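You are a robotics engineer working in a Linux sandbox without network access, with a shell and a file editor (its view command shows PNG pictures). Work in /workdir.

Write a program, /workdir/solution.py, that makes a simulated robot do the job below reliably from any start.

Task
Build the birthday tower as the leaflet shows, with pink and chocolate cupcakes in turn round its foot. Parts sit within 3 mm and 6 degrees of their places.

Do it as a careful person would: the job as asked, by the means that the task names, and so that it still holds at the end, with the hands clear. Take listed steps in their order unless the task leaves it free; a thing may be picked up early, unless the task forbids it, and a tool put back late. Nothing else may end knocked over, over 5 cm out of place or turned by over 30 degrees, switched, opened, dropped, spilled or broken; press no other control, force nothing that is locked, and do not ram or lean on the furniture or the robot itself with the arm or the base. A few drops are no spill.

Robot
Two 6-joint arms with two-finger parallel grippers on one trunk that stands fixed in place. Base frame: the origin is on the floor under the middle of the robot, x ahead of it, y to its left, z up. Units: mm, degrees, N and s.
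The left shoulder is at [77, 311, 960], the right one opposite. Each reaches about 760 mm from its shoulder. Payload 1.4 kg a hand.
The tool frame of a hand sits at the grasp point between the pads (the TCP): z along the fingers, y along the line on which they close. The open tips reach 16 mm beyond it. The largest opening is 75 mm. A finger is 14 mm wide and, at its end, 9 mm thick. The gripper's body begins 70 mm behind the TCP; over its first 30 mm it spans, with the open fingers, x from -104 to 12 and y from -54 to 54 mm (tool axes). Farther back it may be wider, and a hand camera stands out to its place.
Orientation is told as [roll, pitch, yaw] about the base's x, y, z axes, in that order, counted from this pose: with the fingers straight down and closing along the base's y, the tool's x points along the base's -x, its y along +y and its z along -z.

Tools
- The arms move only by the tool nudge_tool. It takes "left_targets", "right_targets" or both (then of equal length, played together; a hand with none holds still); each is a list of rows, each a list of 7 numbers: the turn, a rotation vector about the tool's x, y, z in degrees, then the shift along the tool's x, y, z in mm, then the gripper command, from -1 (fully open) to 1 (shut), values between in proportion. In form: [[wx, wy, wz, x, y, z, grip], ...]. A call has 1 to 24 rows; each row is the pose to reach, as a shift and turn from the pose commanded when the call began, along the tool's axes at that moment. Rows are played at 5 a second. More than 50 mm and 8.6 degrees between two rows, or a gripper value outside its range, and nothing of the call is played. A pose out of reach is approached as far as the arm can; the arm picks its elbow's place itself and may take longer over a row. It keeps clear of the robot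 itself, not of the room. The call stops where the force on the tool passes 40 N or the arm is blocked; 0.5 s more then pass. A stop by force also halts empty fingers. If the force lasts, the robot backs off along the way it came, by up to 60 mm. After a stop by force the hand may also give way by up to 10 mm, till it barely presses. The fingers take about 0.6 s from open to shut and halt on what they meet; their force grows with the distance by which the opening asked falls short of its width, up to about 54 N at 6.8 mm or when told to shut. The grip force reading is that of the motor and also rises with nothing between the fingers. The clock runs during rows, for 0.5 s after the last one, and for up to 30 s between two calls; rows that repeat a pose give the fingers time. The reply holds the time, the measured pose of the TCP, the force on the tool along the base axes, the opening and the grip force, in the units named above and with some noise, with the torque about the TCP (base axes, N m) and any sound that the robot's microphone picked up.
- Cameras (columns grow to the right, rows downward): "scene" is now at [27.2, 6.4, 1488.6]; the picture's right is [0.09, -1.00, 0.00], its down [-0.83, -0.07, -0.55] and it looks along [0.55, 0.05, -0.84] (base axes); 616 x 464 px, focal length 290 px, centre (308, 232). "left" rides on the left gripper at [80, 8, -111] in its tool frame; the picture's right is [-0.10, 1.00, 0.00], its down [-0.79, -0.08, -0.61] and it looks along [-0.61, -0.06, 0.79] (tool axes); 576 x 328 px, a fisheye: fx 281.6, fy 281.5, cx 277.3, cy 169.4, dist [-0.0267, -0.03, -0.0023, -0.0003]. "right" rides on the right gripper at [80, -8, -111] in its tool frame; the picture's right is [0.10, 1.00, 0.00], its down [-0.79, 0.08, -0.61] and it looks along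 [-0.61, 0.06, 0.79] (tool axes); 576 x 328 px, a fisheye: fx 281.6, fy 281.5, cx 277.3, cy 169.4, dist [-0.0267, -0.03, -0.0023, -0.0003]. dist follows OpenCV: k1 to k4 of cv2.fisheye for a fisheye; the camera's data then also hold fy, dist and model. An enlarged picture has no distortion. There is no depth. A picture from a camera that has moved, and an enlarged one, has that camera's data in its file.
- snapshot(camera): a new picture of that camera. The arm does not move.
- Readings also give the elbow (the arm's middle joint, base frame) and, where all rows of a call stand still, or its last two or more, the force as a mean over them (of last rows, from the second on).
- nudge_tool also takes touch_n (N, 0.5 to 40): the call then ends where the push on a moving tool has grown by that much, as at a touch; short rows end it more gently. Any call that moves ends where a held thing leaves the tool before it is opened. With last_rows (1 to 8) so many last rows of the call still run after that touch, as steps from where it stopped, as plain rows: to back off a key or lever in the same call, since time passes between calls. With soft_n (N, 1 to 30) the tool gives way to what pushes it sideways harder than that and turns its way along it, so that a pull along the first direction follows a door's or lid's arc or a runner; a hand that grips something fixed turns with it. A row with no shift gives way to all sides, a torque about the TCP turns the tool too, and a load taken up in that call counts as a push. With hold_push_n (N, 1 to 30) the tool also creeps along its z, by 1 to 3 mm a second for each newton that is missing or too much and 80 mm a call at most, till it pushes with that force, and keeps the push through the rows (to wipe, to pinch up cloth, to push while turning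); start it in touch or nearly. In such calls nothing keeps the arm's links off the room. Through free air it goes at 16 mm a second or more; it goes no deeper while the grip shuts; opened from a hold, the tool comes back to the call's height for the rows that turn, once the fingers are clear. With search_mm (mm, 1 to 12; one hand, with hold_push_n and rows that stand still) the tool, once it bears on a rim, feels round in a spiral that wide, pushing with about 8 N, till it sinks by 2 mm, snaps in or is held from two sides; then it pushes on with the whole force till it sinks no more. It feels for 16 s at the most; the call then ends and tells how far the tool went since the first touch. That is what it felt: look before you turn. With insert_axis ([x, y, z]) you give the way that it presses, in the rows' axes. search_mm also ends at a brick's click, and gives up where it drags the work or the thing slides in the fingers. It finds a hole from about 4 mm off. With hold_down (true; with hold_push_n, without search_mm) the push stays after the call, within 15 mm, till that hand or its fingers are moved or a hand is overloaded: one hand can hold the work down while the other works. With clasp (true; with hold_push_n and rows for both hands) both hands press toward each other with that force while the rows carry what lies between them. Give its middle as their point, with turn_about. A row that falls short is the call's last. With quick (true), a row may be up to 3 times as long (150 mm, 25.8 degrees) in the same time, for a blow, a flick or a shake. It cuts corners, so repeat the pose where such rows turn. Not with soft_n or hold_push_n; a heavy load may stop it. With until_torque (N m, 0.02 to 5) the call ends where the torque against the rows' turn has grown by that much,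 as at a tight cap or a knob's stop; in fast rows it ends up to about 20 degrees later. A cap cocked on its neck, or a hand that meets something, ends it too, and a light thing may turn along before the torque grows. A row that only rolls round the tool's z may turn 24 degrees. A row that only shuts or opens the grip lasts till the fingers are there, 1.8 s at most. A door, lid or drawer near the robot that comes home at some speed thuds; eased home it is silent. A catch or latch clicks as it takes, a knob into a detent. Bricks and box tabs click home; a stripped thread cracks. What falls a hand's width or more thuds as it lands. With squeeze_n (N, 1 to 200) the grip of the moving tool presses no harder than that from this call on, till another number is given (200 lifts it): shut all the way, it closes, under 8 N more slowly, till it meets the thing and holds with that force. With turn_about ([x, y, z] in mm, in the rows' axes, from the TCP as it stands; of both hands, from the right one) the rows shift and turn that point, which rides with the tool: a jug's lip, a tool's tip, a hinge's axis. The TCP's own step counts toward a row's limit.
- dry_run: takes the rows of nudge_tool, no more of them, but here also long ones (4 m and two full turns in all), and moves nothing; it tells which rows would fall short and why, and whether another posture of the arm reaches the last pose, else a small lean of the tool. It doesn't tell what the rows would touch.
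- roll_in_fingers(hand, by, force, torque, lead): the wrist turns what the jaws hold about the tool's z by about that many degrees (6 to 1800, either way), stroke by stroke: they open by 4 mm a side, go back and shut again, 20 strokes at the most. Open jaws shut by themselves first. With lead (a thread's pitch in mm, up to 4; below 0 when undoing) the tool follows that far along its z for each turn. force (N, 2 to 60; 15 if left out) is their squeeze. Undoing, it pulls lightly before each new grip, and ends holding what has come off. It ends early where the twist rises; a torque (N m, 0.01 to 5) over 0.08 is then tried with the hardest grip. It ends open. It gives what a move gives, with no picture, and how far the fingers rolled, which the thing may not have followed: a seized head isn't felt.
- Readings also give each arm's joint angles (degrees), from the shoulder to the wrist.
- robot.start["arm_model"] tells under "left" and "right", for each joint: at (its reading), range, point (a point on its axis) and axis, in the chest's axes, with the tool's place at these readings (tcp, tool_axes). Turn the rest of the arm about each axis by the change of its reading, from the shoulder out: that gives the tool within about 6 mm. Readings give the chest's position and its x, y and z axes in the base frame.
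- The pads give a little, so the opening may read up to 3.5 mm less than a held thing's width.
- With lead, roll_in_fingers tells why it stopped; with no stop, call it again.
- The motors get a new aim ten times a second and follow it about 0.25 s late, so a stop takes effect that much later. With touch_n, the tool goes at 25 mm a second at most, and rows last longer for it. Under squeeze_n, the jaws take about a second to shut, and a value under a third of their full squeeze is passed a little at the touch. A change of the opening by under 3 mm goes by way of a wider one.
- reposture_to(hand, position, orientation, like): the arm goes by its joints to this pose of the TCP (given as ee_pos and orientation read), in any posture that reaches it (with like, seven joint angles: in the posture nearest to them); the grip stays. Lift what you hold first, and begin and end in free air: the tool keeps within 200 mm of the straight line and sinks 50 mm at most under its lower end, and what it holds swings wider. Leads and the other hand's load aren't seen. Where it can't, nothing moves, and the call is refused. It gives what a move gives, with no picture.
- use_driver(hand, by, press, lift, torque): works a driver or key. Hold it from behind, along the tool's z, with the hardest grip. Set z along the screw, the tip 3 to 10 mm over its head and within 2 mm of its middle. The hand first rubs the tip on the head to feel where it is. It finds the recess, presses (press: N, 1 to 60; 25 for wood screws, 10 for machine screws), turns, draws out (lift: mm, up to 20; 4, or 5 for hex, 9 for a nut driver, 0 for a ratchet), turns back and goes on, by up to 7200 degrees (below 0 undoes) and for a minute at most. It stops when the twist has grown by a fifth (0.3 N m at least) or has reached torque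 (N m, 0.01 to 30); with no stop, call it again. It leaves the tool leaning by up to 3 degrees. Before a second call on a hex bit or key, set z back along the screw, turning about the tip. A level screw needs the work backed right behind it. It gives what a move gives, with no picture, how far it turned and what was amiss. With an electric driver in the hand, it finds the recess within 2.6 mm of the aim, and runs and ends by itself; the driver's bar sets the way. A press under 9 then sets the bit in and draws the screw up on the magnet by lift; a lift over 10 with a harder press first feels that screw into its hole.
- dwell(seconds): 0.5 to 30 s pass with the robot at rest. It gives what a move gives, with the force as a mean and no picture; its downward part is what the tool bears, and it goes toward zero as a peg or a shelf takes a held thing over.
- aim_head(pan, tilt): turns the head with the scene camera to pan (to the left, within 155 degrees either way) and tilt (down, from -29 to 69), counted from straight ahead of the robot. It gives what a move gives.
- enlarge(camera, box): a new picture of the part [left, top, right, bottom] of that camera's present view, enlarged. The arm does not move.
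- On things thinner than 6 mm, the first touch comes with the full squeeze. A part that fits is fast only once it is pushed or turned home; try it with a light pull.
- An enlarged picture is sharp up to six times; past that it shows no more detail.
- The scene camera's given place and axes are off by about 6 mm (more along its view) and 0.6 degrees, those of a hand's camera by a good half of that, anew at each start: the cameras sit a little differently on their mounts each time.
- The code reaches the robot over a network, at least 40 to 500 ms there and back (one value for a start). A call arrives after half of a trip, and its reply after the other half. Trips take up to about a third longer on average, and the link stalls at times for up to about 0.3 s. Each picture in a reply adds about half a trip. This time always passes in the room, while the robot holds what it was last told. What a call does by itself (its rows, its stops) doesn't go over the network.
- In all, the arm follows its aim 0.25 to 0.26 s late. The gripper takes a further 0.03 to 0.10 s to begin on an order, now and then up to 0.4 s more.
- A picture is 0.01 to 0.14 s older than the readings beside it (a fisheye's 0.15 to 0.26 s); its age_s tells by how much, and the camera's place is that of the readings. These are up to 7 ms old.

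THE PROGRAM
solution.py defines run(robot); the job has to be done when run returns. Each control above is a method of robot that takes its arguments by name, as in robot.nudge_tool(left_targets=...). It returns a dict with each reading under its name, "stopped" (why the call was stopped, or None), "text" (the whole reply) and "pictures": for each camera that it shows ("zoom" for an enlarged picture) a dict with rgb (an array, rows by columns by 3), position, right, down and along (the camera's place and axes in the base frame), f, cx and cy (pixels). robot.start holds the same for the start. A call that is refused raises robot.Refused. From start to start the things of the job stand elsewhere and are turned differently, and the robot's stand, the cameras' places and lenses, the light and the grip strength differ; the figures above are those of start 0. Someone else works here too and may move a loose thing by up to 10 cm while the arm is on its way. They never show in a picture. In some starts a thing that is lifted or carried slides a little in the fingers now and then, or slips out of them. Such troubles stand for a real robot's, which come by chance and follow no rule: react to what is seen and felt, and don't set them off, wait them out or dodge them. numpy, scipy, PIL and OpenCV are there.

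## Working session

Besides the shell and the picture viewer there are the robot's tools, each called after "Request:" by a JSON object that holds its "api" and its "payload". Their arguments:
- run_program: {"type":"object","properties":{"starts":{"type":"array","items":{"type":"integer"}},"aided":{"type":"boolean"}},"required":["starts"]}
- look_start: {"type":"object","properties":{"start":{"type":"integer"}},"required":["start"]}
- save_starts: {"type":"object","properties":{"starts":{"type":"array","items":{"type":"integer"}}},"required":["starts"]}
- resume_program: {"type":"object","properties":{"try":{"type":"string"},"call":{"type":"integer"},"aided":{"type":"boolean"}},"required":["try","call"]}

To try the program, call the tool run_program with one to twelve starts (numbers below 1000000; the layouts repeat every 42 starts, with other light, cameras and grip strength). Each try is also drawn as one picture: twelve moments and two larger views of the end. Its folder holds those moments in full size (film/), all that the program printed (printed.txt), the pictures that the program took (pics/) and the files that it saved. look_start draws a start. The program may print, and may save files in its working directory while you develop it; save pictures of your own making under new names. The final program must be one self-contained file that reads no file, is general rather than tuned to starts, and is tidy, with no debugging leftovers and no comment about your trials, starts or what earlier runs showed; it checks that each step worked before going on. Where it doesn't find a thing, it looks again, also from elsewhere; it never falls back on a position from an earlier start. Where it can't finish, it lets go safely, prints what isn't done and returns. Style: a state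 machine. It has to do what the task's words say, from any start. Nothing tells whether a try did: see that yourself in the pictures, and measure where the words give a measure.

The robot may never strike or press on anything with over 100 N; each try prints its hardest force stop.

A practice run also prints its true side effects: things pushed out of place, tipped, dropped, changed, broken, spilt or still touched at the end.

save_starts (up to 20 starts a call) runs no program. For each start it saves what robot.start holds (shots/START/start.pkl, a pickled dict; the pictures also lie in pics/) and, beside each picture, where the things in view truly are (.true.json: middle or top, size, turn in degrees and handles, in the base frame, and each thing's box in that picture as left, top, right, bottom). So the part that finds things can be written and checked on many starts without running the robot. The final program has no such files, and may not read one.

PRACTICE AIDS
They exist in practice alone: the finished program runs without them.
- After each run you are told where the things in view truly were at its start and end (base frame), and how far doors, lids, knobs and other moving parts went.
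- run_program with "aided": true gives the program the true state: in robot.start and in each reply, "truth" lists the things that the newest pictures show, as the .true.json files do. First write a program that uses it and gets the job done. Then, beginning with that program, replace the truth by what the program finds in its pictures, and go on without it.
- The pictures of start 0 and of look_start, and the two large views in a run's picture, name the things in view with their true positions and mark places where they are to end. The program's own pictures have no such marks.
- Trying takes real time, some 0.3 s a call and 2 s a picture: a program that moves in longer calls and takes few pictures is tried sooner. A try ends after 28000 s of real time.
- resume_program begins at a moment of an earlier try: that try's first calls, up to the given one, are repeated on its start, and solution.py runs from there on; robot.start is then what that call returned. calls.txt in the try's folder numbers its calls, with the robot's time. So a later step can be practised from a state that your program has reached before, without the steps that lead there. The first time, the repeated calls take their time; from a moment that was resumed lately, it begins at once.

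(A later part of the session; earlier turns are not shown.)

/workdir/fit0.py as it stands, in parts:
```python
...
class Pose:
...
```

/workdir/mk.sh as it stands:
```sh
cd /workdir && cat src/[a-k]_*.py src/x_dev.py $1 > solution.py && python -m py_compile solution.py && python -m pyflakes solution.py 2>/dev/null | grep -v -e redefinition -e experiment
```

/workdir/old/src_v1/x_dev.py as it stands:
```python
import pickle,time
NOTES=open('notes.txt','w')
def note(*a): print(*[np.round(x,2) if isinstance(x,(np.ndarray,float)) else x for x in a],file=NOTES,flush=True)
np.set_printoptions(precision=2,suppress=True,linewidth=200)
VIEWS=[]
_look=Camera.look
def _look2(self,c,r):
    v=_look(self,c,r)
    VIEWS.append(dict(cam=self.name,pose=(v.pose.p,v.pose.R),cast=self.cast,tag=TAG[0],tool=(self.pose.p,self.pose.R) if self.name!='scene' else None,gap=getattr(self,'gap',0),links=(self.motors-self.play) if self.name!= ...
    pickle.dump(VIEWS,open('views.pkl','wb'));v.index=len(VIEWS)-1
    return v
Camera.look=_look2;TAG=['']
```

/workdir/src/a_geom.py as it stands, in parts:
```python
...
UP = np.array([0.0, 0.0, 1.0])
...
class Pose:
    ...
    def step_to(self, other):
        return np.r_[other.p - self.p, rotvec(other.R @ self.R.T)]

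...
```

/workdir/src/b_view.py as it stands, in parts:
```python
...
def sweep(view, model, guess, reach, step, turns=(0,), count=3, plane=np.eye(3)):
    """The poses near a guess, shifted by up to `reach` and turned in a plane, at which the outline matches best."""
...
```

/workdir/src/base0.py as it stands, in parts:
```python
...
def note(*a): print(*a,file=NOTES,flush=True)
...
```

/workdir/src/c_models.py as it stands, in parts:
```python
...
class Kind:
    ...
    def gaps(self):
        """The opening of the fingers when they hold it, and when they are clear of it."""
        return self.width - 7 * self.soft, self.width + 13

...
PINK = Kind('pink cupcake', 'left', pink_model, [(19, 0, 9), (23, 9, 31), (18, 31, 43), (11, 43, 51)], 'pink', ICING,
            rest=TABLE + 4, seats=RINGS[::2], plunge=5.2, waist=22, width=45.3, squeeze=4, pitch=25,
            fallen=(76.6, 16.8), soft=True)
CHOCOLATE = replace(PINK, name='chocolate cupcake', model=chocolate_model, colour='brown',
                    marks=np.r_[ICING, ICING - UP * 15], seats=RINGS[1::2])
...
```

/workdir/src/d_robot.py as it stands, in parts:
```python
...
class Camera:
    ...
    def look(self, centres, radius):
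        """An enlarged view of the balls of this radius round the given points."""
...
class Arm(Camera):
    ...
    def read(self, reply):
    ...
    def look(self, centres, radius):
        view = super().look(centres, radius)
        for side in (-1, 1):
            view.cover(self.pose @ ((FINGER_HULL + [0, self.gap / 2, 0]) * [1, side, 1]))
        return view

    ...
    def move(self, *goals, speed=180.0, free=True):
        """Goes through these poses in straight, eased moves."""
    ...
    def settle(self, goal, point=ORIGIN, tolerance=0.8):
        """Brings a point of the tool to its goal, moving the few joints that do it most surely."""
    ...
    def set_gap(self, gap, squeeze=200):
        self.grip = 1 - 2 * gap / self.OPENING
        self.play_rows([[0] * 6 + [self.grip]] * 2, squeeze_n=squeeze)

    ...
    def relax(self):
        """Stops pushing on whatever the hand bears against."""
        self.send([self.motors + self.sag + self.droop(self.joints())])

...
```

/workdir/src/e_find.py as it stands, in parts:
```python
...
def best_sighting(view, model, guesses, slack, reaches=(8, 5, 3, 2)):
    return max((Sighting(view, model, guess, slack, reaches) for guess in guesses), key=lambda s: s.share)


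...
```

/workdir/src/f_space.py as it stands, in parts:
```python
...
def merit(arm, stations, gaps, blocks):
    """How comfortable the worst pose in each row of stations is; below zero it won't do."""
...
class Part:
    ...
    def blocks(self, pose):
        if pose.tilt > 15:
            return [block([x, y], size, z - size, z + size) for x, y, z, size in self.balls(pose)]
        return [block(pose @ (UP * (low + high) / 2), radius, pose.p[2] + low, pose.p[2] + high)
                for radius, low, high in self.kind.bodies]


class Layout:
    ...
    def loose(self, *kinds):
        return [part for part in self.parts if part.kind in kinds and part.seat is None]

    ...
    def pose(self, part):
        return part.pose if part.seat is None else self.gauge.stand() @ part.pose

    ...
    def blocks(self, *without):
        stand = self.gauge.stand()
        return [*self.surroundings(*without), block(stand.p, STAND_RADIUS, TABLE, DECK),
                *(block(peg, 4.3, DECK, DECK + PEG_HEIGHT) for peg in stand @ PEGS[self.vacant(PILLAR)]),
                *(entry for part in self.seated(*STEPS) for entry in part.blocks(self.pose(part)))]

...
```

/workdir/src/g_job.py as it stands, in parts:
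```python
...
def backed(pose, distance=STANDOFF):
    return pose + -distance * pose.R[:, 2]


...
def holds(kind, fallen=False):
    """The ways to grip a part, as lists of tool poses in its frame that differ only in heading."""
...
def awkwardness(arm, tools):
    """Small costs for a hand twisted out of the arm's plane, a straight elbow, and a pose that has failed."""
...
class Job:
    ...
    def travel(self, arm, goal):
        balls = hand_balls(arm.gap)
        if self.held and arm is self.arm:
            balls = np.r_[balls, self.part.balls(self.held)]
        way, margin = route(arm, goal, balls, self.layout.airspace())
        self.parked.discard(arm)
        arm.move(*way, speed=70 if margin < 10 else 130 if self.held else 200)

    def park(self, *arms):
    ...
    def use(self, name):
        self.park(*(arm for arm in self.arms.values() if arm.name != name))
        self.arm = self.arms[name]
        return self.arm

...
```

```bash
cd /workdir; cat src/x_exp1.py src/x_exp2.py | head -90; cat tmp/c1.py; grep -n -E "gap|held |STOPPED|SETBACK|TEXT" runs/044_start43/notes.txt | sed -n 1,70p | cut -c1-200
```

```text
def find_stand(cam,guess,reach,turns):
    v=cam.look(guess.p,125);best=None
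    for P in sweep(v,stand_model,guess,reach,4,turns,4):
        s=Sighting(v,stand_model,P,[30,30,30,6,6,10],(14,10,6,4,3,2))
        if best is None or s.share>best.share:best=s
        if s.share>0.6:break
    note(cam.name,'stand',best.share,guess.step_to(best.pose));return best
def run(robot):
    G=Gauge();L=Arm(robot,G,'left');R=Arm(robot,G,'right');T=robot.start['truth']
    L.rehome(Pose([220,520,1020],lean(20,0)));R.rehome(Pose([220,-520,1020],lean(-20,0)))
    robot.aim_head(pan=0,tilt=55);S=Camera(robot,G,'scene',robot.snapshot(camera='scene')['pictures']['scene'])
    get=lambda n:[np.array(t['centre'],float) for t in T if n in t['name']]
    t=[t for t in T if 'stand' in t['name']][0];G.shift_stand(upright(*t['centre'][:2],DECK,t['yaw']),0)
    TAG[0]='stand';S.learn_stand(find_stand(S,G.stand(),20,(0,)))
    for A,sg in ((R,1),(L,-1)):
        c=G.stand().p;h0=bearing(c-A.kinematics.base)
        for k,(dh,pitch,back,z) in enumerate(((0,20,70,900),(50*sg,35,60,860),(-40*sg,30,60,870),(0,5,110,850))):
            P=Pose(c*[1,1,0]-radial(h0+dh)*back+UP*z,lean(h0+dh,pitch))
            if A.kinematics.solve(P.p,P.R)[1]<3:note('skip');continue
            A.move(P,200);TAG[0]='stand'
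            s=find_stand(A,G.stand(),48 if k==0 else 16,(-6,-3,0,3,6) if k==0 else (0,))
            if s.share>0.4:A.learn_stand(s)
            if k==0:TAG[0]='fingers';note('fingers',A.learn_fingers(),G.state[G.MOUNTS[A.name]])
        note(G.state,np.sqrt(np.diag(G.spread)))
        def visit(P,pts,r,tag):
            if A.kinematics.solve(P.p,P.R)[1]<3:note('skip',tag);return
            A.move(P);e=[A.pose.step_to(P)[:3]];n=robot.dwell(seconds=0.5)['time'];A.settle(P);note(tag,e[0],A.pose.step_to(P),robot.dwell(seconds=0.5)['time']-n,A.sag)
            TAG[0]=tag;A.look(pts,r)
        A.move(A.pose+UP*60)
        if A is R:
            pil=np.array(get('pillar'));can=np.array(get('candle'));u=pil[0]-can[0];u[2]=0;u/=norm(u);hr=bearing(u)
            for dh,p,z in ((0,25,900),(40,30,890),(-40,30,890)):
                visit(Pose(pil[1]*[1,1,0]+UP*z,lean(hr+dh,p)),[pil[1]+UP*40,pil[1]-UP*40],25,'pillar')
            for dh,p,z in ((0,25,870),(40,30,865),(-40,30,865)):
                A.move(A.pose+UP*(900-A.pose.p[2]))
                visit(Pose(can[1]*[1,1,0]+UP*z-radial(hr+dh)*15,lean(hr+dh,p)),[can[1]+UP*35,can[1]-UP*25],15,'candle')
            A.move(A.pose+UP*80)
            cake=pil.mean(0)+u*140
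            for dh,p,z,b in ((0,25,920,110),(45,35,900,70),(-45,35,900,70),(0,45,900,30),(0,30,940,60)):
                visit(Pose(cake*[1,1,0]+UP*z-radial(hr+dh)*b,lean(hr+dh,p)),cake*[1,1,0]+UP*800,110,'cake')
            A.move(Pose([380,-100,1050],lean(40,45)))
            for g,r in ((75,45),(75,-45),(20,-45),(20,45)):
                P=Pose([400,100,1120],lean(90,90,r));A.grip=1-2*g/75
                q0=A.joints();q1,room=A.kinematics.solve(P.p,P.R);note('room',room)
                A.follow(q0+(q1-q0)*np.linspace(0,1,20)[1:,None]);TAG[0]='hand';S.look(A.pose@[-10,0,-90],140);VIEWS[-1]['tool']=(A.pose.p,A.pose.R)
            A.grip=-1;A.rehome(Pose([220,-520,1020],lean(-20,0)))
        else:
            for n in ('pink','chocolate'):
                c=min(get(n),key=lambda c:c[0])
                for dh,p,z in ((0,20,860),(50,35,850),(-50,35,850)):
                    visit(Pose(c*[1,1,0]+UP*z,lean(dh,p)),c,45,n)
            A.move(A.pose+UP*80)
            # drag and turn the stand by its nearest ring
            St=G.stand();k=np.argmin((St@RINGS)[:,0]+np.abs((St@RINGS)[:,1]-St.p[1]-40)*0.3);ring=St@RINGS[k];P=Pose(ring+UP*17,lean(bearing(St.p-ring),10))
            P=P+(ring+UP*1.5-P@[0,0,16])
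            A.move(P+UP*100);A.set_gap(62);A.move(P+UP*25);TAG[0]='stand';s=find_stand(A,St,8,(0,));P=s.pose@St.inv()@P
            A.settle(P+UP*8);A.move(P,20);A.settle(P);A.set_gap(0,30);note('ring gap',A.gap);A.look(ring,50)
            D=upright(St.p[0]-90,St.p[1],DECK,St.yaw-50)@St.inv();goal=D@P;A.move(goal,50,False);note('drag',A.pose.step_to(goal),A.gap);A.settle(goal,tolerance=3,tries=2);note('drag',A.pose.step_to(goal));A.look(D@ring,50)
            A.set_gap(62);A.move(A.pose+UP*100);s=find_stand(A,D@St,30,(-20,-15,-10,-5,0,5,10,15,20));note(s.pose.p,s.pose.yaw)
            A.rehome(Pose([220,520,1020],lean(20,0)))
def panorama(self):
    """The table in one sharp view, stitched from enlargements."""
    zoom, frame = 4, np.array(self.lens['rgb'].shape[1::-1])
    tile = frame // zoom
    corner = (to_pixels(self.lens, self.eye().inv() @ [440, -30, TABLE + 30]) - tile * [1.5, 1]).astype(int)
    tiles = [[self.robot.enlarge(camera='scene', box=np.r_[corner + tile * [i, j], corner + tile * [i + 1, j + 1]].tolist())
              ['pictures']['zoom'] for i in range(3)] for j in range(2)]
    rgb = np.vstack([np.hstack([picture['rgb'] for picture in row]) for row in tiles])
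    return {**tiles[0][0], 'rgb': rgb}
def run(robot):
    G=Gauge();L=Arm(robot,G,'left');R=Arm(robot,G,'right');T=robot.start['truth']
    L.rehome(Pose([150,-0+560,1020],lean(45,0)));R.rehome(Pose([150,-560,1020],lean(-45,0)))
    robot.aim_head(pan=0,tilt=55);r=robot.snapshot(camera='scene');S=Camera(robot,G,'scene',r['pictures']['scene'])
    p=panorama(S);pickle.dump(dict(pic=p,cast=S.cast,truth=r.get('truth'),t0=T),open('pano.pkl','wb'))
import sys;sys.path.insert(0,'/workdir')
from devlib import *
def place_of(j,hold,turn):
    arm=j.arms['right'];st=j.gauge.stand();seat=upright(*(st.p+CAKE.seats[0]),st.yaw+turn)
    tools=[seat@upright(0,0,0,y)@levelled(hold) for y in range(0,360,90)]
    w,c=j.rate_places(CAKE,tools,j.layout.blocks(j.layout.loose(CAKE)[0]));b=(w-c+3*np.minimum(w,0)).argmax()
    return w[b],c[b],arm.solve(tools[b].p,tools[b].R)[0]
for run in sys.argv[1:]:
    S=pickle.load(open(f'/workdir/runs/{run}/states.pkl','rb'))
    c=next((c for c in sorted(S) if S[c][-1][0]=='fetch_cake'),None) or max(c for c in S if S[c][-1][0]=='turn')
    j,n=restore(run,c,None,-1);arm=j.arms['right'];part=j.layout.loose(CAKE)[0]
    turns=list(range(-45,45,15));t=time.time();P=j.plan_cake(*turns)
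    print(run,c,'cake',part.pose.p[:2].round(),'stand',j.gauge.stand().p[:2].round(),'%.1fs'%(time.time()-t))
    for turn,(worth,both,hold) in zip(turns,P):
        tool=part.pose@hold;w,cc,q=place_of(j,hold,turn)
        print('  %3d worth %.1f both %.1f dip %.0f'%(turn,worth,both,np.degrees(np.arcsin(-hold.R[2,2]))),'pick',arm.solve(tool.p,tool.R)[0].round().astype(int),'place %.1f %.1f'%(w,cc),q.round().astype(int))
39:52 104 ring gap 48.7
47:64 129 gap 19.2 [ 0.38 -0.26  1.05 -0.12 -0.33  0.08]
51:68 138 held 0.93 [-0.11  0.14  0.1   0.15 -0.07 -0.09] 19.2
65:82 159 gap 19.1 [ 0.94 -0.06  0.24  0.07 -0.3  -0.  ]
69:86 167 held 0.91 [-0.57  0.06 -0.24  0.11 -0.04 -0.06] 19.2
83:100 188 gap 19.1 [ 0.85 -0.09  1.55  0.08 -0.23  0.19]
87:103 195 held 1.0 [-0.61 -0.15  0.   -0.01  0.02  0.01] 19.1
101:116 213 gap 18.8 [-1.39 -0.74  0.9  -0.26  0.02  0.07]
105:119 218 held 1.0 [-0.48 -0.06 -0.11  0.05  0.29 -0.03] 18.3
131:143 260 gap 39.7 [-0.57  0.05 -0.13 -0.21  0.45  1.03]
135:147 269 held 0.88 [ 0.46  0.02  0.42  0.07  0.09 -0.04] 37.6
149:161 289 ring gap 48.5
157:172 312 gap 39.3 [-2.3   0.8  -1.33  0.16  0.17  0.31]
161:175 319 held 0.71 [ 0.78  0.15  1.28  0.05 -0.7   0.02] 36.0
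176:189 340 gap 40.1 [ 1.24  0.03  0.64  0.27 -0.16 -0.48]
180:192 347 held 0.96 [-0.05 -0.1   0.38 -0.27  0.6   0.08] 36.9
194:207 369 ring gap 48.7
202:219 392 ring gap 48.7
210:230 411 gap 40.4 [-2.1  -0.31 -0.25 -0.57  0.37 -0.31]
214:233 418 held 0.9 [ 0.13 -0.08 -0.44 -0.07  0.75  0.03] 35.7
244:257 457 ring gap 48.4
252:269 479 gap 40.1 [ 0.86 -0.54  1.5  -0.31 -0.55  0.05]
256:272 486 held 0.93 [-0.81 -0.44  0.66 -0.57 -0.24  0.39] 37.1
270:288 510 ring gap 48.7
278:301 535 gap 40.6 [ 1.18  0.14  0.55 -0.01 -0.65  0.02]
279:302 537 TEXT stopped in row 8 (left hand): the held thing left the tool; the commanded pose is now the measured one
280:302 537 STOPPED stopped in row 8 (left hand): the held thing left the tool; the commanded pose is now the measured one
281:302 537 trouble stopped in row 8 (left hand): the held thing left the tool; the commanded pose is now the measured one [ 1.57  1.87 18.38  0.24 -0.15 -0.2 ] 8 [  3.57  11.25 133.06   7.99  89.56  
282:302 537 SETBACK the left arm was held up: stopped in row 8 (left hand): the held thing left the tool; the commanded pose is now the measured one
306:319 580 gap 33.9 [ 0.7  -1.08 -0.6  -0.37 -0.66 -0.19]
307:320 580 TEXT stopped in row 1 (left hand): the held thing left the tool; the commanded pose is now the measured one
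308:320 580 STOPPED stopped in row 1 (left hand): the held thing left the tool; the commanded pose is now the measured one
309:320 580 trouble stopped in row 1 (left hand): the held thing left the tool; the commanded pose is now the measured one [ 4.49  2.59 66.85 -0.05 -1.12  0.03] 8 [  4.61  19.62 135.99  -1.57  96.47  
310:320 580 SETBACK the left arm was held up: stopped in row 1 (left hand): the held thing left the tool; the commanded pose is now the measured one
312:322 583 TEXT stopped in row 3 (left hand): the held thing left the tool; the commanded pose is now the measured one
313:322 583 STOPPED stopped in row 3 (left hand): the held thing left the tool; the commanded pose is now the measured one
314:322 583 trouble stopped in row 3 (left hand): the held thing left the tool; the commanded pose is now the measured one [ 4.26  0.11 28.93 -0.02 -0.76  0.05] 5 [  4.66  19.03 135.9   -1.11  96.44  
315:322 583 SETBACK the left arm was held up: stopped in row 3 (left hand): the held thing left the tool; the commanded pose is now the measured one
334:330 607 TEXT heard: thud, thud
336:332 609 SETBACK the chocolate cupcake slipped out
366:356 666 SETBACK no grip on a chocolate cupcake has room
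396:374 712 SETBACK no grip on a chocolate cupcake has room
426:392 759 SETBACK no grip on a chocolate cupcake has room
461:417 820 gap 39.7 [-1.91 -0.1  -0.82  0.1   0.13  0.07]
465:420 827 held 0.86 [ 1.21  0.29  2.1   0.56 -0.49 -0.46] 35.7
480:437 854 ring gap 48.5
488:448 877 gap 39.7 [-3.34  0.03 -0.73  0.11  0.56 -0.27]
489:449 880 TEXT stopped in row 8 (left hand): the held thing left the tool; the commanded pose is now the measured one
490:449 880 STOPPED stopped in row 8 (left hand): the held thing left the tool; the commanded pose is now the measured one
491:449 880 trouble stopped in row 8 (left hand): the held thing left the tool; the commanded pose is now the measured one [ 3.23 -1.59 11.23 -0.33 -1.22 -0.03] 8 [ 12.28  33.28 101.11   7.78  87.43  
492:449 880 SETBACK the left arm was held up: stopped in row 8 (left hand): the held thing left the tool; the commanded pose is now the measured one
528:479 952 gap 39.4 [-1.56  0.26  0.08 -0.03  0.37  0.22]
532:482 960 held 0.91 [ 0.67  0.15  1.07  0.09 -0.56 -0.06] 37.8
546:496 982 ring gap 48.6
551:501 991 SETBACK no grip on a chocolate cupcake has room
```

```bash
cd /workdir; ls runs/044_start43; cat runs/044_start43/printed.txt | tail -30; sed -n 1,5p runs/044_start43/calls.txt; ls runs | sed 's/_start.*//' | uniq -c | tr '\n' ' '
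```

```text
calls.txt
film
film.png
notes.txt
pics
printed.txt
solution.py
states.pkl
views.pkl
Setback: the left arm was held up: stopped in row 8 (left hand): the held thing left the tool; the commanded pose is now the measured one.
Setback: the left arm was held up: stopped in row 1 (left hand): the held thing left the tool; the commanded pose is now the measured one.
Setback: the left arm was held up: stopped in row 3 (left hand): the held thing left the tool; the commanded pose is now the measured one.
Setback: the chocolate cupcake slipped out.
Setback: no grip on a chocolate cupcake has room.
Setback: no grip on a chocolate cupcake has room.
Setback: no grip on a chocolate cupcake has room.
Setback: the left arm was held up: stopped in row 8 (left hand): the held thing left the tool; the commanded pose is now the measured one.
Setback: no grip on a chocolate cupcake has room.
Not done: 1 of 4 (chocolate cupcake) not in place.
Not done: 1 of 1 (cake) not in place.
Not done: 4 of 4 (candle) not in place.
1 1.8 s reposture_to
2 3.4 s reposture_to
3 4.7 s aim_head
4 4.8 s snapshot
5 5.1 s enlarge
      1 001       1 003       1 004      12 005       3 006       1 007       1 008       1 009       1 010      12 011       1 012       1 013       1 014       1 015       1 016       2 017       1 018       1 019       2 020       1 021       1 022       1 023       1 024       1 025       1 026       1 027       1 028       4 029       1 030      12 031       1 032       1 033       1 034       1 035       1 036      12 037       1 038       1 039       1 040       1 041       1 042      10 043      10 044 
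```

```bash
cd /workdir; cat > src/x_sq.py <<'EOF'
def experiment(j):
    st=j.survey
    while st!=j.choose:
        try: st=st()
        except Setback as e: note('SETBACK',e);st=j.survey
    arm=j.use('left');L=j.layout
    plan=[(4,0),(6,0),(8,0),(10,0),(13,0),(17,0),(22,0),(5,0)]
    for (sq,pinch),part in zip(plan,sorted(L.loose(PINK,CHOCOLATE),key=lambda p:p.pose.p[0])):
        kind=part.kind
        try:
            fam=holds(kind)[1];tools=[part.pose@h for h in fam]
            pick=merit(arm,[[t,backed(t),t+UP*kind.lift] for t in tools],kind.gaps,L.blocks(part))-awkwardness(arm,tools)
            hold=fam[pick.argmax()]
            arm.set_gap(kind.gaps[1]);j.travel(arm,backed(part.pose@hold))
            view=arm.look(part.pose@kind.middle,70)
            s=best_sighting(view,kind.model,sweep(view,kind.model,part.pose,22,2,(0,)),[8,8,3,0.3,0.3,10])
            note('CUP',kind.name,sq,pinch,part.pose.p,s.share,part.pose.step_to(s.pose))
            if s.share<0.45:continue
            part.pose=Pose(s.pose.p,part.pose.R);tool=part.pose@hold
            arm.move(backed(tool,12),tool,speed=70);arm.settle(tool,tolerance=1.0)
            log=[]
            def lg():log.append((round(arm.gap,1),round(arm.squeeze,1)))
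            arm.set_gap(pinch,sq);lg()
            for _ in range(3):arm.read(j.robot.dwell(seconds=0.7));lg()
            arm.look(part.pose@kind.middle,50)
            note('  closed',log);log=[]
            for h in (8,20,31):arm.move(arm.pose+UP*h,speed=50);lg()
            for _ in range(3):arm.read(j.robot.dwell(seconds=2));lg()
            note('  lifted',log);log=[]
            arm.look(arm.pose.p,50)
            arm.move(tool+UP*8,speed=50);arm.move(tool,speed=22,free=False);lg();arm.relax()
            arm.set_gap(kind.gaps[1]);arm.look(part.pose@kind.middle,50);arm.move(backed(arm.pose),speed=50)
            note('  down',log)
        except Setback as e:
            note('SETBACK',e);arm.set_gap(kind.gaps[1]);arm.move(arm.pose+UP*50)
    j.park(arm)
EOF
sh mk.sh src/x_sq.py; echo
```

```text
(no output)
```

Request:
{"api": "run_program", "payload": {"starts": [43,44,45]}}

```text
start 43: the program ran to its end; ended at 360 s after 210 calls; force stops 0; side effects: tw cupcake4 broken; tw cupcake7 broken; picture: runs/045_start43/film.png
truly, at the start (base frame, mm): blue tower stand middle [373.0, -45.0, 759.0], turned -13.0 degrees; pink cupcake middle [317.0, 284.0, 769.0], turned -3.0 degrees; chocolate cupcake middle [313.0, 206.0, 769.0], turned 44.0 degrees; pink cupcake middle [389.0, 202.0, 769.0], turned 91.0 degrees; chocolate cupcake middle [393.0, 279.0, 769.0], turned 138.0 degrees; pink cupcake middle [469.0, 275.0, 769.0], turned -175.0 degrees; chocolate cupcake middle [459.0, 172.0, 769.0], turned -101.0 degrees; pink cupcake middle [549.0, 288.0, 769.0], turned 37.0 degrees; chocolate cupcake middle [541.0, 193.0, 769.0], turned -34.0 degrees; gold pillar middle [366.0, -261.0, 809.0], turned -100.0 degrees; striped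 candle middle [317.0, -252.0, 786.0], turned -100.0 degrees; gold pillar middle [358.0, -308.0, 809.0], turned -100.0 degrees; striped candle middle [309.0, -300.0, 786.0], turned -100.0 degrees; gold pillar middle [350.0, -355.0, 809.0], turned -100.0 degrees; striped candle middle [301.0, -347.0, 786.0], turned -100.0 degrees; gold pillar middle [342.0, -403.0, 809.0], turned -100.0 degrees
truly, at the end (base frame, mm): blue tower stand middle [373.0, -45.0, 759.0], turned -13.0 degrees; pink cupcake middle [316.0, 283.0, 769.0], turned -3.0 degrees; chocolate cupcake middle [313.0, 207.0, 769.0], turned 44.0 degrees; pink cupcake middle [388.0, 204.0, 769.0], turned 90.0 degrees; chocolate cupcake middle [394.0, 280.0, 769.0], turned 138.0 degrees; pink cupcake middle [468.0, 275.0, 769.0], turned -174.0 degrees; chocolate cupcake middle [458.0, 173.0, 769.0], turned -101.0 degrees; pink cupcake middle [521.0, 275.0, 769.0], turned 35.0 degrees; chocolate cupcake middle [536.0, 195.0, 769.0], turned -33.0 degrees; gold pillar middle [366.0, -261.0, 809.0], turned -100.0 degrees; striped candle middle [317.0, -252.0, 786.0], turned -100.0 degrees; gold pillar middle [358.0, -308.0, 809.0], turned -100.0 degrees; striped candle middle [309.0, -300.0, 786.0], turned -100.0 degrees; gold pillar middle [350.0, -355.0, 809.0], turned -100.0 degrees; striped candle middle [301.0, -347.0, 786.0], turned -100.0 degrees; gold pillar middle [342.0, -403.0, 809.0], turned -100.0 degrees

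start 44: the program ran to its end; ended at 357 s after 210 calls; force stops 0; side effects: tw cupcake5 broken; tw cupcake7 broken; picture: runs/045_start44/film.png
truly, at the start (base frame, mm): blue tower stand middle [477.0, 53.0, 759.0], turned -81.0 degrees; pink cupcake middle [386.0, 426.0, 769.0], turned -89.0 degrees; chocolate cupcake middle [359.0, 305.0, 769.0], turned -14.0 degrees; pink cupcake middle [453.0, 322.0, 769.0], turned 91.0 degrees; chocolate cupcake middle [457.0, 400.0, 769.0], turned 138.0 degrees; pink cupcake middle [532.0, 397.0, 769.0], turned -175.0 degrees; chocolate cupcake middle [526.0, 294.0, 769.0], turned -136.0 degrees; pink cupcake middle [608.0, 393.0, 769.0], turned -81.0 degrees; chocolate cupcake middle [605.0, 315.0, 769.0], turned -34.0 degrees; gold pillar middle [404.0, -154.0, 809.0], turned -85.0 degrees; striped candle middle [354.0, -158.0, 786.0], turned -85.0 degrees; gold pillar middle [408.0, -202.0, 809.0], turned -85.0 degrees; striped candle middle [358.0, -206.0, 786.0], turned -85.0 degrees; gold pillar middle [412.0, -250.0, 809.0], turned -85.0 degrees; striped candle middle [362.0, -254.0, 786.0], turned -85.0 degrees; gold pillar middle [416.0, -298.0, 809.0], turned -85.0 degrees
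truly, at the end (base frame, mm): blue tower stand middle [477.0, 53.0, 759.0], turned -81.0 degrees; pink cupcake middle [385.0, 425.0, 769.0], turned -89.0 degrees; chocolate cupcake middle [360.0, 305.0, 769.0], turned -13.0 degrees; pink cupcake middle [454.0, 322.0, 769.0], turned 86.0 degrees; chocolate cupcake middle [456.0, 400.0, 769.0], turned 139.0 degrees; pink cupcake middle [505.0, 348.0, 769.0], turned -174.0 degrees; chocolate cupcake middle [524.0, 296.0, 769.0], turned -134.0 degrees; pink cupcake middle [604.0, 394.0, 769.0], turned -81.0 degrees; chocolate cupcake middle [609.0, 315.0, 769.0], turned -34.0 degrees; gold pillar middle [404.0, -154.0, 809.0], turned -85.0 degrees; striped candle middle [354.0, -158.0, 786.0], turned -85.0 degrees; gold pillar middle [408.0, -202.0, 809.0], turned -85.0 degrees; striped candle middle [358.0, -206.0, 786.0], turned -85.0 degrees; gold pillar middle [412.0, -250.0, 809.0], turned -85.0 degrees; striped candle middle [362.0, -254.0, 786.0], turned -85.0 degrees; gold pillar middle [416.0, -298.0, 809.0], turned -85.0 degrees

start 45: the program ran to its end; ended at 341 s after 214 calls; force stops 0; side effects: tw cupcake5 broken; tw cupcake6 broken; picture: runs/045_start45/film.png
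truly, at the start (base frame, mm): blue tower stand middle [496.0, -82.0, 759.0], turned 86.0 degrees; pink cupcake middle [378.0, 236.0, 769.0], turned 150.0 degrees; chocolate cupcake middle [410.0, 138.0, 769.0], turned 52.0 degrees; pink cupcake middle [486.0, 144.0, 769.0], turned 99.0 degrees; chocolate cupcake middle [480.0, 222.0, 769.0], turned 146.0 degrees; pink cupcake middle [555.0, 228.0, 769.0], turned -167.0 degrees; chocolate cupcake middle [563.0, 125.0, 769.0], turned -156.0 degrees; pink cupcake middle [639.0, 247.0, 769.0], turned -56.0 degrees; chocolate cupcake middle [641.0, 132.0, 769.0], turned -178.0 degrees; gold pillar middle [406.0, -294.0, 809.0], turned -94.0 degrees; striped candle middle [356.0, -291.0, 786.0], turned -94.0 degrees; gold pillar middle [403.0, -342.0, 809.0], turned -94.0 degrees; striped candle middle [353.0, -338.0, 786.0], turned -94.0 degrees; gold pillar middle [399.0, -390.0, 809.0], turned -94.0 degrees; striped candle middle [349.0, -386.0, 786.0], turned -94.0 degrees; gold pillar middle [396.0, -438.0, 809.0], turned -94.0 degrees
truly, at the end (base frame, mm): blue tower stand middle [496.0, -82.0, 759.0], turned 86.0 degrees; pink cupcake middle [379.0, 234.0, 769.0], turned 152.0 degrees; chocolate cupcake middle [412.0, 137.0, 769.0], turned 52.0 degrees; pink cupcake middle [487.0, 143.0, 769.0], turned 100.0 degrees; chocolate cupcake middle [479.0, 220.0, 769.0], turned 147.0 degrees; pink cupcake middle [554.0, 228.0, 769.0], turned -168.0 degrees; chocolate cupcake middle [564.0, 124.0, 769.0], turned -155.0 degrees; pink cupcake middle [643.0, 245.0, 769.0], turned -57.0 degrees; chocolate cupcake middle [640.0, 132.0, 769.0], turned -178.0 degrees; gold pillar middle [406.0, -294.0, 809.0], turned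 -94.0 degrees; striped candle middle [356.0, -291.0, 786.0], turned -94.0 degrees; gold pillar middle [403.0, -342.0, 809.0], turned -94.0 degrees; striped candle middle [353.0, -338.0, 786.0], turned -94.0 degrees; gold pillar middle [399.0, -390.0, 809.0], turned -94.0 degrees; striped candle middle [349.0, -386.0, 786.0], turned -94.0 degrees; gold pillar middle [396.0, -438.0, 809.0], turned -94.0 degrees
```

```bash
cd /workdir; for s in 43 44 45; do echo == $s; grep -E "CUP|closed|lifted|down|SETBACK|TEXT" runs/045_start$s/notes.txt | cut -c1-170; done
```

```text
== 43
47 106 CUP chocolate cupcake 4 0 [305.9  208.51 744.  ] 0.93 [-1.41 -1.7  -1.26  0.04 -0.03 -0.08]
55 117   closed [(39.1, 2.9), (39.2, 2.8), (39.2, 3.2), (39.2, 3.2)]
61 130   lifted [(39.2, 3.5), (39.2, 3.2), (39.2, 3.6), (39.2, 3.2), (39.2, 3.3), (39.2, 2.9)]
68 139   down [(39.1, 3.0)]
71 143 CUP pink cupcake 6 0 [309.02 287.31 744.  ] 0.79 [-0.77 -2.33 -1.05 -0.05  0.02  0.01]
78 153   closed [(38.6, 8.8), (36.9, 6.0), (36.9, 6.0), (36.9, 6.1)]
84 166   lifted [(36.9, 5.6), (36.9, 6.1), (36.9, 6.3), (36.9, 6.3), (36.9, 5.9), (36.9, 6.1)]
91 175   down [(36.9, 6.3)]
94 178 CUP pink cupcake 8 0 [381.7  204.32 744.  ] 0.79 [-3.59  2.02  2.33 -0.01 -0.06 -0.03]
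101 188   closed [(37.7, 4.6), (34.7, 7.6), (34.7, 7.0), (34.7, 7.2)]
107 201   lifted [(34.7, 7.1), (34.7, 7.1), (34.7, 7.0), (34.7, 7.3), (34.7, 7.2), (34.7, 7.0)]
114 210   down [(34.7, 6.7)]
117 214 CUP chocolate cupcake 10 0 [385.83 283.14 744.  ] 0.97 [-1.77 -0.65 -0.73  0.05  0.03 -1.67]
124 224   closed [(37.8, 5.0), (34.3, 7.0), (34.3, 7.0), (34.3, 7.0)]
130 237   lifted [(34.3, 7.2), (34.3, 7.0), (34.3, 6.6), (34.3, 7.0), (34.3, 7.1), (34.3, 7.3)]
137 246   down [(34.3, 7.1)]
140 249 CUP chocolate cupcake 13 0 [452.15 175.49 744.  ] 0.86 [-0.52  0.46 -0.69 -0.02  0.01  0.03]
147 259   closed [(37.4, 6.5), (34.7, 8.4), (34.7, 8.9), (34.7, 8.1)]
153 272   lifted [(34.7, 8.7), (34.7, 8.3), (34.7, 8.0), (34.7, 8.4), (34.7, 8.7), (34.7, 8.3)]
160 281   down [(34.7, 8.7)]
163 284 CUP pink cupcake 17 0 [462.17 279.   744.  ] 0.87 [-2.06 -0.69 -0.5   0.05  0.04 -0.02]
170 294   closed [(37.6, 7.0), (31.0, 11.2), (27.3, 13.3), (25.2, 13.7)]
176 307   lifted [(23.8, 13.6), (23.6, 13.3), (23.6, 13.5), (23.6, 13.6), (23.8, 13.3), (23.8, 13.9)]
183 316   down [(23.6, 13.7)]
186 319 CUP chocolate cupcake 22 0 [534.56 197.96 744.  ] 0.93 [-0.35 -1.48 -0.03  0.    0.    0.03]
192 329   closed [(30.8, 14.9), (26.1, 18.0), (23.6, 18.0), (22.3, 18.0)]
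198 342   lifted [(21.8, 18.0), (21.8, 18.2), (21.8, 18.1), (21.8, 18.3), (21.8, 18.0), (21.8, 18.0)]
205 350   down [(21.8, 18.0)]
208 354 CUP pink cupcake 5 0 [541.59 293.09 744.  ] 0.26 [-11.24 -10.4   -1.82  -0.     0.01  -3.77]
== 44
48 103 CUP chocolate cupcake 4 0 [358.29 304.08 744.  ] 0.86 [-0.33  0.12  0.13  0.06  0.01  1.12]
55 113   closed [(38.9, 2.5), (38.9, 3.4), (38.9, 2.7), (38.9, 3.1)]
61 126   lifted [(38.9, 3.0), (38.9, 3.0), (38.9, 3.1), (38.9, 3.4), (38.9, 3.3), (38.9, 3.1)]
68 135   down [(38.9, 2.7)]
71 138 CUP pink cupcake 6 0 [386.91 424.93 744.  ] 0.83 [-0.09 -0.05 -0.17  0.02 -0.02 -0.02]
78 148   closed [(37.3, 4.2), (37.3, 3.8), (37.3, 4.4), (37.3, 4.6)]
84 161   lifted [(37.3, 4.4), (37.3, 4.6), (37.3, 4.8), (37.3, 4.0), (37.3, 4.1), (37.3, 4.1)]
91 170   down [(37.3, 4.6)]
94 174 CUP pink cupcake 8 0 [452.08 320.09 744.  ] 0.64 [-1.02 -0.13  1.69 -0.01 -0.   -0.08]
101 184   closed [(37.0, 5.9), (37.1, 5.8), (37.1, 5.4), (37.1, 5.6)]
107 198   lifted [(37.1, 5.6), (37.1, 5.6), (33.6, 8.5), (33.6, 8.9), (33.6, 8.6), (33.6, 8.4)]
114 206   down [(33.6, 8.9)]
117 209 CUP chocolate cupcake 10 0 [457.22 398.82 744.  ] 0.97 [ 0.21 -0.15  0.59  0.05  0.01 -0.23]
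125 221   closed [(37.4, 7.3), (34.2, 7.9), (34.2, 8.0), (34.2, 7.6)]
131 234   lifted [(34.2, 7.8), (34.2, 8.3), (34.2, 8.3), (34.2, 8.3), (34.2, 8.1), (34.2, 8.1)]
138 242   down [(34.2, 8.5)]
141 246 CUP chocolate cupcake 13 0 [525.43 291.28 744.  ] 0.86 [ 1.8  -0.35 -0.86  0.06  0.03  1.66]
147 255   closed [(37.9, 5.9), (32.7, 8.9), (32.4, 9.3), (32.4, 9.0)]
153 268   lifted [(32.2, 9.0), (32.2, 8.8), (32.2, 8.8), (32.5, 8.8), (32.5, 9.1), (32.5, 9.7)]
160 277   down [(31.8, 9.6)]
163 281 CUP pink cupcake 17 0 [533.39 394.19 744.  ] 0.09 [-21.5   -4.06  -0.06   0.    -0.    -0.  ]
166 284 CUP chocolate cupcake 22 0 [605.09 312.   744.  ] 0.81 [ 0.97 -1.02  1.07  0.03 -0.03  0.07]
173 296   closed [(28.8, 14.6), (25.4, 15.9), (23.1, 17.3), (22.3, 17.4)]
179 309   lifted [(21.1, 17.7), (20.6, 17.7), (20.3, 17.5), (20.3, 18.0), (19.9, 17.8), (20.3, 18.0)]
186 318   down [(20.3, 18.0)]
189 321 CUP pink cupcake 5 0 [609.61 390.04 744.  ] 0.84 [ 1.65 -0.21  0.67 -0.   -0.03  0.04]
195 330   closed [(39.2, 12.8), (37.0, 6.1), (37.0, 5.7), (37.0, 6.1)]
201 343   lifted [(37.0, 5.5), (37.0, 5.4), (37.0, 5.4), (37.0, 6.0), (37.0, 5.9), (37.0, 5.4)]
208 351   down [(37.0, 5.9)]
== 45
48 97 CUP pink cupcake 4 0 [379.43 233.19 744.  ] 0.77 [-1.9   0.95 -0.34  0.06  0.   -0.06]
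55 106   closed [(39.2, 3.3), (39.2, 2.8), (39.2, 2.8), (39.2, 2.9)]
61 119   lifted [(39.2, 2.4), (39.2, 2.5), (39.2, 2.3), (39.2, 2.4), (39.2, 2.5), (39.2, 2.3)]
68 127   down [(39.1, 2.1)]
71 130 CUP chocolate cupcake 6 0 [410.47 136.1  744.  ] 1.0 [-2.08  0.75 -2.11  0.05 -0.06 -4.43]
78 139   closed [(40.2, 9.0), (37.7, 3.5), (37.7, 4.2), (37.7, 3.7)]
84 151   lifted [(37.7, 3.8), (37.7, 3.9), (37.7, 4.0), (37.7, 3.5), (37.7, 4.0), (37.7, 4.0)]
91 159   down [(37.7, 3.6)]
94 162 CUP chocolate cupcake 8 0 [480.7  219.99 744.  ] 1.0 [-1.2  -1.16 -1.71  0.05  0.01 -1.36]
101 171   closed [(37.7, 9.2), (36.1, 8.1), (36.1, 7.5), (36.1, 7.6)]
107 184   lifted [(36.1, 7.3), (36.1, 7.9), (36.1, 7.1), (36.1, 6.5), (36.1, 7.8), (36.1, 7.9)]
114 191   down [(36.1, 7.2)]
117 195 CUP pink cupcake 10 0 [486.09 141.07 744.  ] 0.7 [-1.35  0.79  0.9  -0.03 -0.02 -0.03]
124 204   closed [(38.7, 8.6), (35.6, 7.8), (35.6, 7.8), (35.6, 7.8)]
130 216   lifted [(35.6, 7.7), (35.6, 7.4), (35.6, 7.4), (35.6, 7.7), (35.6, 6.9), (35.6, 7.5)]
137 224   down [(35.6, 7.9)]
140 227 CUP pink cupcake 13 0 [556.7  225.17 744.  ] 0.83 [-1.09  0.7  -2.63  0.03  0.02  1.74]
148 238   closed [(35.1, 9.7), (33.6, 8.1), (33.6, 8.2), (33.6, 8.5)]
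154 251   lifted [(33.6, 8.3), (33.6, 8.6), (33.6, 8.3), (33.6, 8.2), (33.6, 9.2), (33.6, 8.4)]
161 258   down [(33.6, 8.3)]
164 262 CUP chocolate cupcake 17 0 [563.9 121.7 744. ] 0.97 [ 0.33  0.   -0.44  0.02 -0.   -0.04]
171 272   closed [(32.0, 11.7), (28.9, 14.1), (26.8, 12.7), (25.9, 13.9)]
177 285   lifted [(24.6, 14.6), (24.6, 13.5), (24.6, 13.4), (24.6, 13.5), (24.6, 13.8), (24.6, 13.9)]
184 293   down [(24.3, 14.1)]
187 297 CUP pink cupcake 22 0 [640.63 244.82 744.  ] 0.81 [ 0.92 -1.36  0.23 -0.07 -0.04  0.04]
196 309   closed [(30.1, 14.9), (24.8, 17.0), (21.8, 17.6), (20.0, 17.9)]
202 322   lifted [(18.8, 18.7), (18.0, 18.1), (18.0, 18.5), (18.0, 17.6), (18.0, 17.7), (17.9, 20.2)]
209 330   down [(17.5, 18.2)]
210 331 SETBACK the left arm finds no clear way
```

```bash
cd /workdir; cat tmp/v1.py; sed -n '/^270 /,/^313 /p' runs/044_start43/notes.txt | cut -c1-200; sed -n 272,312p runs/044_start43/calls.txt | tr '\n' ';'
```

```text
import sys;sys.path.insert(0,'/workdir')
from devlib import *
run=sys.argv[1];V=views(run);ims=[]
for c in map(int,sys.argv[2:]):
    v,j=mkview(V[c]);a=j.arms.get(V[c]['cam'],j.arm)
    im=v.lens['rgb'].copy()
    st=j.gauge.stand()
    o=Outline(v,stand_model,st)
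    for p in o.pixels:cv2.circle(im,tuple(int(x) for x in p*16),14,(255,255,0),-1,cv2.LINE_AA,4)
    if j.held:
        k=j.part.kind;o=Outline(v,gripped(k.model,j.held,a.gap/k.width if k.soft else 1),a.pose)
        for p in o.pixels:cv2.circle(im,tuple(int(x) for x in p*16),18,(0,255,0),-1,cv2.LINE_AA,4)
    cv2.putText(im,str(c),(5,20),0,0.7,(255,255,0),2);ims.append(im)
    print(c,im.shape,a.joints())
h=max(i.shape[0] for i in ims);w=max(i.shape[1] for i in ims);n=3
ims=[np.pad(i,((0,h-i.shape[0]),(0,w-i.shape[1]),(0,0))) for i in ims];ims+=[ims[0]*0]*(-len(ims)%n)
cv2.imwrite('/workdir/tmp/o.png',np.vstack([np.hstack(ims[i:i+n]) for i in range(0,len(ims),n)])[...,::-1])
270 481 STATE carry
270 481 carry 5.81 1.1
271 486 STATE insert
272 486 held 0.93 [-0.81 -0.44  0.66 -0.57 -0.24  0.39] 37.1
272 486 in hand [-0.38 -0.18  0.24 -0.17 -0.71 -0.12]
272 486 stand left 0.92 [-0.19 -0.46 -0.05  0.01 -0.02  0.11]
272 486 seat [ 0.16  1.28 18.05] 0.63
276 491   settle 3 [-2.11  2.8  -2.96] [ 0.52 -0.45  0.88] [-0.47  0.09 -0.05]
277 493 insert [-1.51  0.34 -0.78] [ 0.19 -0.28  0.23]
278 493 grip (0.7931034482758621, -0.9237437187721298) (0.9655172413793104, -0.9413727347505301)
278 493 STATE release
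282 497 placed 0.87 [-1.27 -0.84 -0.37 -0.35 -0.8  -0.01]
282 497 STATE choose
282 497 STATE turn
282 497 turn [69.3 69.3  0. ] -90.77 [436.36 -12.39 762.  ] (0, 20) 6.34
285 504 stand left 0.9 [-0.79 -0.87  0.28 -0.01 -0.06 -0.21]
287 509   settle 1 [ 2.73 -2.19 -5.42] [ 0.12  0.6  -0.17] [0.09 0.18 0.05]
288 510 ring gap 48.7
292 518 lag [6.45 5.54 0.   0.   0.   2.93]
294 521 stand left 0.92 [ 2.6   1.05 -0.12 -0.05  0.13  0.89]
294 521 STATE choose
294 521 plan chocolate cupcake [386.06 282.58 744.  ] 0 6.7 25.0
294 521 STATE fetch
297 528 part 0.97 [-0.66  0.86 -0.1   0.08  0.04 -0.11]
300 533   settle 2 [-1.69  0.62 -1.86] [-0.26  0.04  0.19] [ 0.02 -0.31  0.03]
301 535 gap 40.6 [ 1.18  0.14  0.55 -0.01 -0.65  0.02]
302 537 TEXT stopped in row 8 (left hand): the held thing left the tool; the commanded pose is now the measured one
302 537 STOPPED stopped in row 8 (left hand): the held thing left the tool; the commanded pose is now the measured one
302 537 trouble stopped in row 8 (left hand): the held thing left the tool; the commanded pose is now the measured one [ 1.57  1.87 18.38  0.24 -0.15 -0.2 ] 8 [  3.57  11.25 133.06   7.99  89.56  -1.9
302 537 SETBACK the left arm was held up: stopped in row 8 (left hand): the held thing left the tool; the commanded pose is now the measured one
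302 537 STATE recover
305 542 STATE survey
313 546 survey stand 0.96 [-0.34 -0.72 -0.14  0.11 -0.01  0.1 ]
272 485.6 s enlarge;273 487.2 s nudge_tool;274 488.5 s nudge_tool;275 489.9 s nudge_tool;276 491.2 s nudge_tool;277 492.7 s nudge_tool;278 492.8 s enlarge;279 493.9 s nudge_tool;280 495.1 s nudge_tool;281 497.4 s nudge_tool;282 497.6 s enlarge;283 498.9 s nudge_tool;284 504.3 s nudge_tool;285 504.5 s enlarge;286 507.0 s nudge_tool;287 508.7 s nudge_tool;288 509.9 s nudge_tool;289 515.5 s nudge_tool;290 516.6 s nudge_tool;291 517.4 s nudge_tool;292 518.5 s nudge_tool;293 520.6 s nudge_tool;294 520.8 s enlarge;295 523.5 s nudge_tool;296 528.0 s nudge_tool;297 528.1 s enlarge;298 530.4 s nudge_tool;299 531.7 s nudge_tool;300 533.0 s nudge_tool;301 534.8 s nudge_tool;302 536.9 s nudge_tool;303 538.6 s dwell;304 539.8 s nudge_tool;305 541.5 s nudge_tool;306 545.6 s nudge_tool;307 546.5 s reposture_to;308 546.7 s enlarge;309 546.9 s enlarge;310 547.1 s enlarge;311 547.4 s enlarge;312 547.6 s enlarge;
```

```bash
cd /workdir; export OMP_NUM_THREADS=1; sed -n '/^313 /,/^322 /p' runs/044_start43/notes.txt | cut -c1-160 | grep -v seated | head -30; ls runs/044_start43/pics | grep -E "^(29|30|31|32)" | tr '\n' ' '; python tmp/v1.py 044_start43 297 316
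```

```text
313 546 survey stand 0.96 [-0.34 -0.72 -0.14  0.11 -0.01  0.1 ]
313 546 survey pillar 0
313 546 survey cake 1 (0.85, [537.0, -317.0, 784.0])
313 546 survey candle 4 (0.8, [312.0, -250.0, 762.0]) (0.79, [305.0, -298.0, 762.0]) (0.77, [297.0, -345.0, 762.0]) (0.74, [289.0, -392.0, 762.0])
313 546 survey pink cupcake 0
313 546 fallen (0.97, 0.97, [535.0, 198.0, 744.0], 0) (0.81, 0.81, [452.0, 175.0, 745.0], 0) (0.64, 0.64, [385.0, 286.0, 744.0], 0) (0.91, 0.91, [552.0, 206.0, 
313 546 survey chocolate cupcake 3 (0.97, [535.0, 198.0, 744.0]) (0.86, [452.0, 175.0, 744.0]) (0.64, [385.0, 286.0, 744.0])
313 546 STATE choose
313 546 plan chocolate cupcake [385.27 286.18 744.  ] 0 6.7 25.0
313 546 STATE fetch
316 573 part 0.66 [-1.21  0.31  0.96  0.04  0.01 -1.81]
318 577   settle 1 [-2.23  0.84 -1.3 ] [ 0.34 -0.1  -0.68] [-0.23 -0.56 -0.12]
319 580 gap 33.9 [ 0.7  -1.08 -0.6  -0.37 -0.66 -0.19]
320 580 TEXT stopped in row 1 (left hand): the held thing left the tool; the commanded pose is now the measured one
320 580 STOPPED stopped in row 1 (left hand): the held thing left the tool; the commanded pose is now the measured one
320 580 trouble stopped in row 1 (left hand): the held thing left the tool; the commanded pose is now the measured one [ 4.49  2.59 66.85 -0.05 -1.12  0.03] 8 [
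320 580 SETBACK the left arm was held up: stopped in row 1 (left hand): the held thing left the tool; the commanded pose is now the measured one
320 580 STATE recover
322 583 TEXT stopped in row 3 (left hand): the held thing left the tool; the commanded pose is now the measured one
298_zoom.json 298_zoom.png 301_zoom.json 301_zoom.png 309_zoom.json 309_zoom.png 315_zoom.json 315_zoom.png 319_zoom.json 319_zoom.png 322_zoom.json 322_zoom.png 297 (576, 576, 3) [  3.03   7.58 138.81   9.08  89.74  -0.19]
316 (576, 576, 3) [  5.38   7.69 138.81  10.04  96.54  14.83]
```

View /workdir/tmp/o.png

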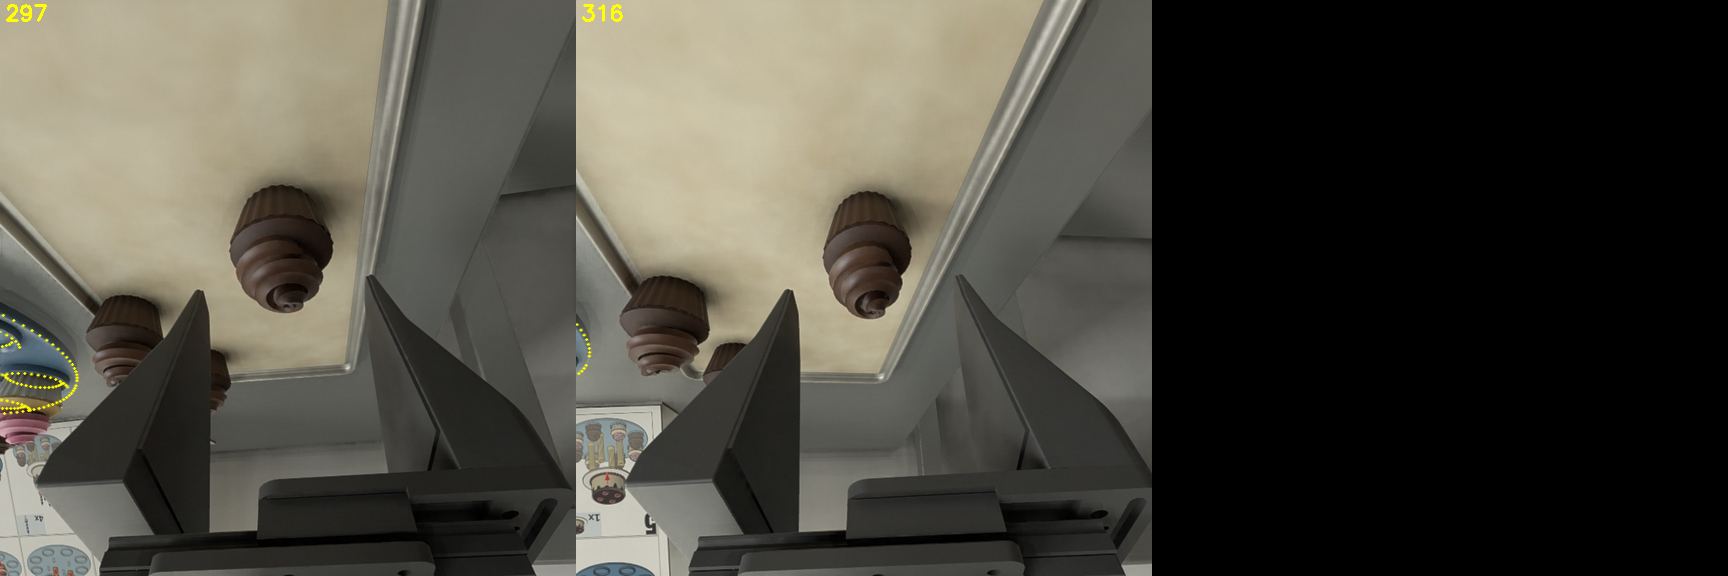

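```bash
cd /workdir; cat > src/x_sq.py <<'EOF'
SETTING=(4,34.4)
def experiment(j):
    st=j.survey
    while st!=j.choose:
        try: st=st()
        except Setback as e: note('SETBACK',e);st=j.survey
    arm=j.use('left');L=j.layout;sq,pinch=SETTING
    for part in sorted(L.loose(PINK,CHOCOLATE),key=lambda p:p.pose.p[0]):
      for rep in range(3):
        kind=part.kind;log=[]
        def lg():log.append((round(arm.gap,1),round(arm.squeeze,1)))
        try:
            fam=holds(kind)[1];tools=[part.pose@h for h in fam]
            pick=merit(arm,[[t,backed(t),t+UP*kind.lift] for t in tools],kind.gaps,L.blocks(part))-awkwardness(arm,tools)
            hold=fam[pick.argmax()]
            if not rep:arm.set_gap(kind.gaps[1]);j.travel(arm,backed(part.pose@hold))
            view=arm.look(part.pose@kind.middle,70)
            s=best_sighting(view,kind.model,sweep(view,kind.model,part.pose,22,2,(0,)),[8,8,3,0.3,0.3,10])
            note('CUP',kind.name,part.pose.p,s.share,part.pose.step_to(s.pose)[:3])
            if s.share<0.45:break
            part.pose=Pose(s.pose.p,part.pose.R);tool=part.pose@hold
            arm.move(backed(tool,12),tool,speed=70);arm.settle(tool,tolerance=1.0)
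            arm.set_gap(pinch,sq);lg()
            arm.move(arm.pose+UP*kind.lift,speed=50);lg()
            arm.move(arm.pose+UP*20,speed=50);lg()
            arm.move(tool+UP*8,speed=50);lg();arm.move(tool,speed=22,free=False);lg();arm.relax()
            arm.set_gap(kind.gaps[1]);arm.move(backed(arm.pose),speed=50)
            note('  down',log)
        except Setback as e:
            lg();arm.look(arm.pose.p-UP*25,60);arm.read(j.robot.dwell(seconds=1));lg()
            note('SETBACK',log,e);arm.set_gap(kind.gaps[1]);arm.move(arm.pose+UP*30);j.travel(arm,backed(part.pose@hold))
EOF
sh mk.sh src/x_sq.py; echo
```

```text
(no output)
```

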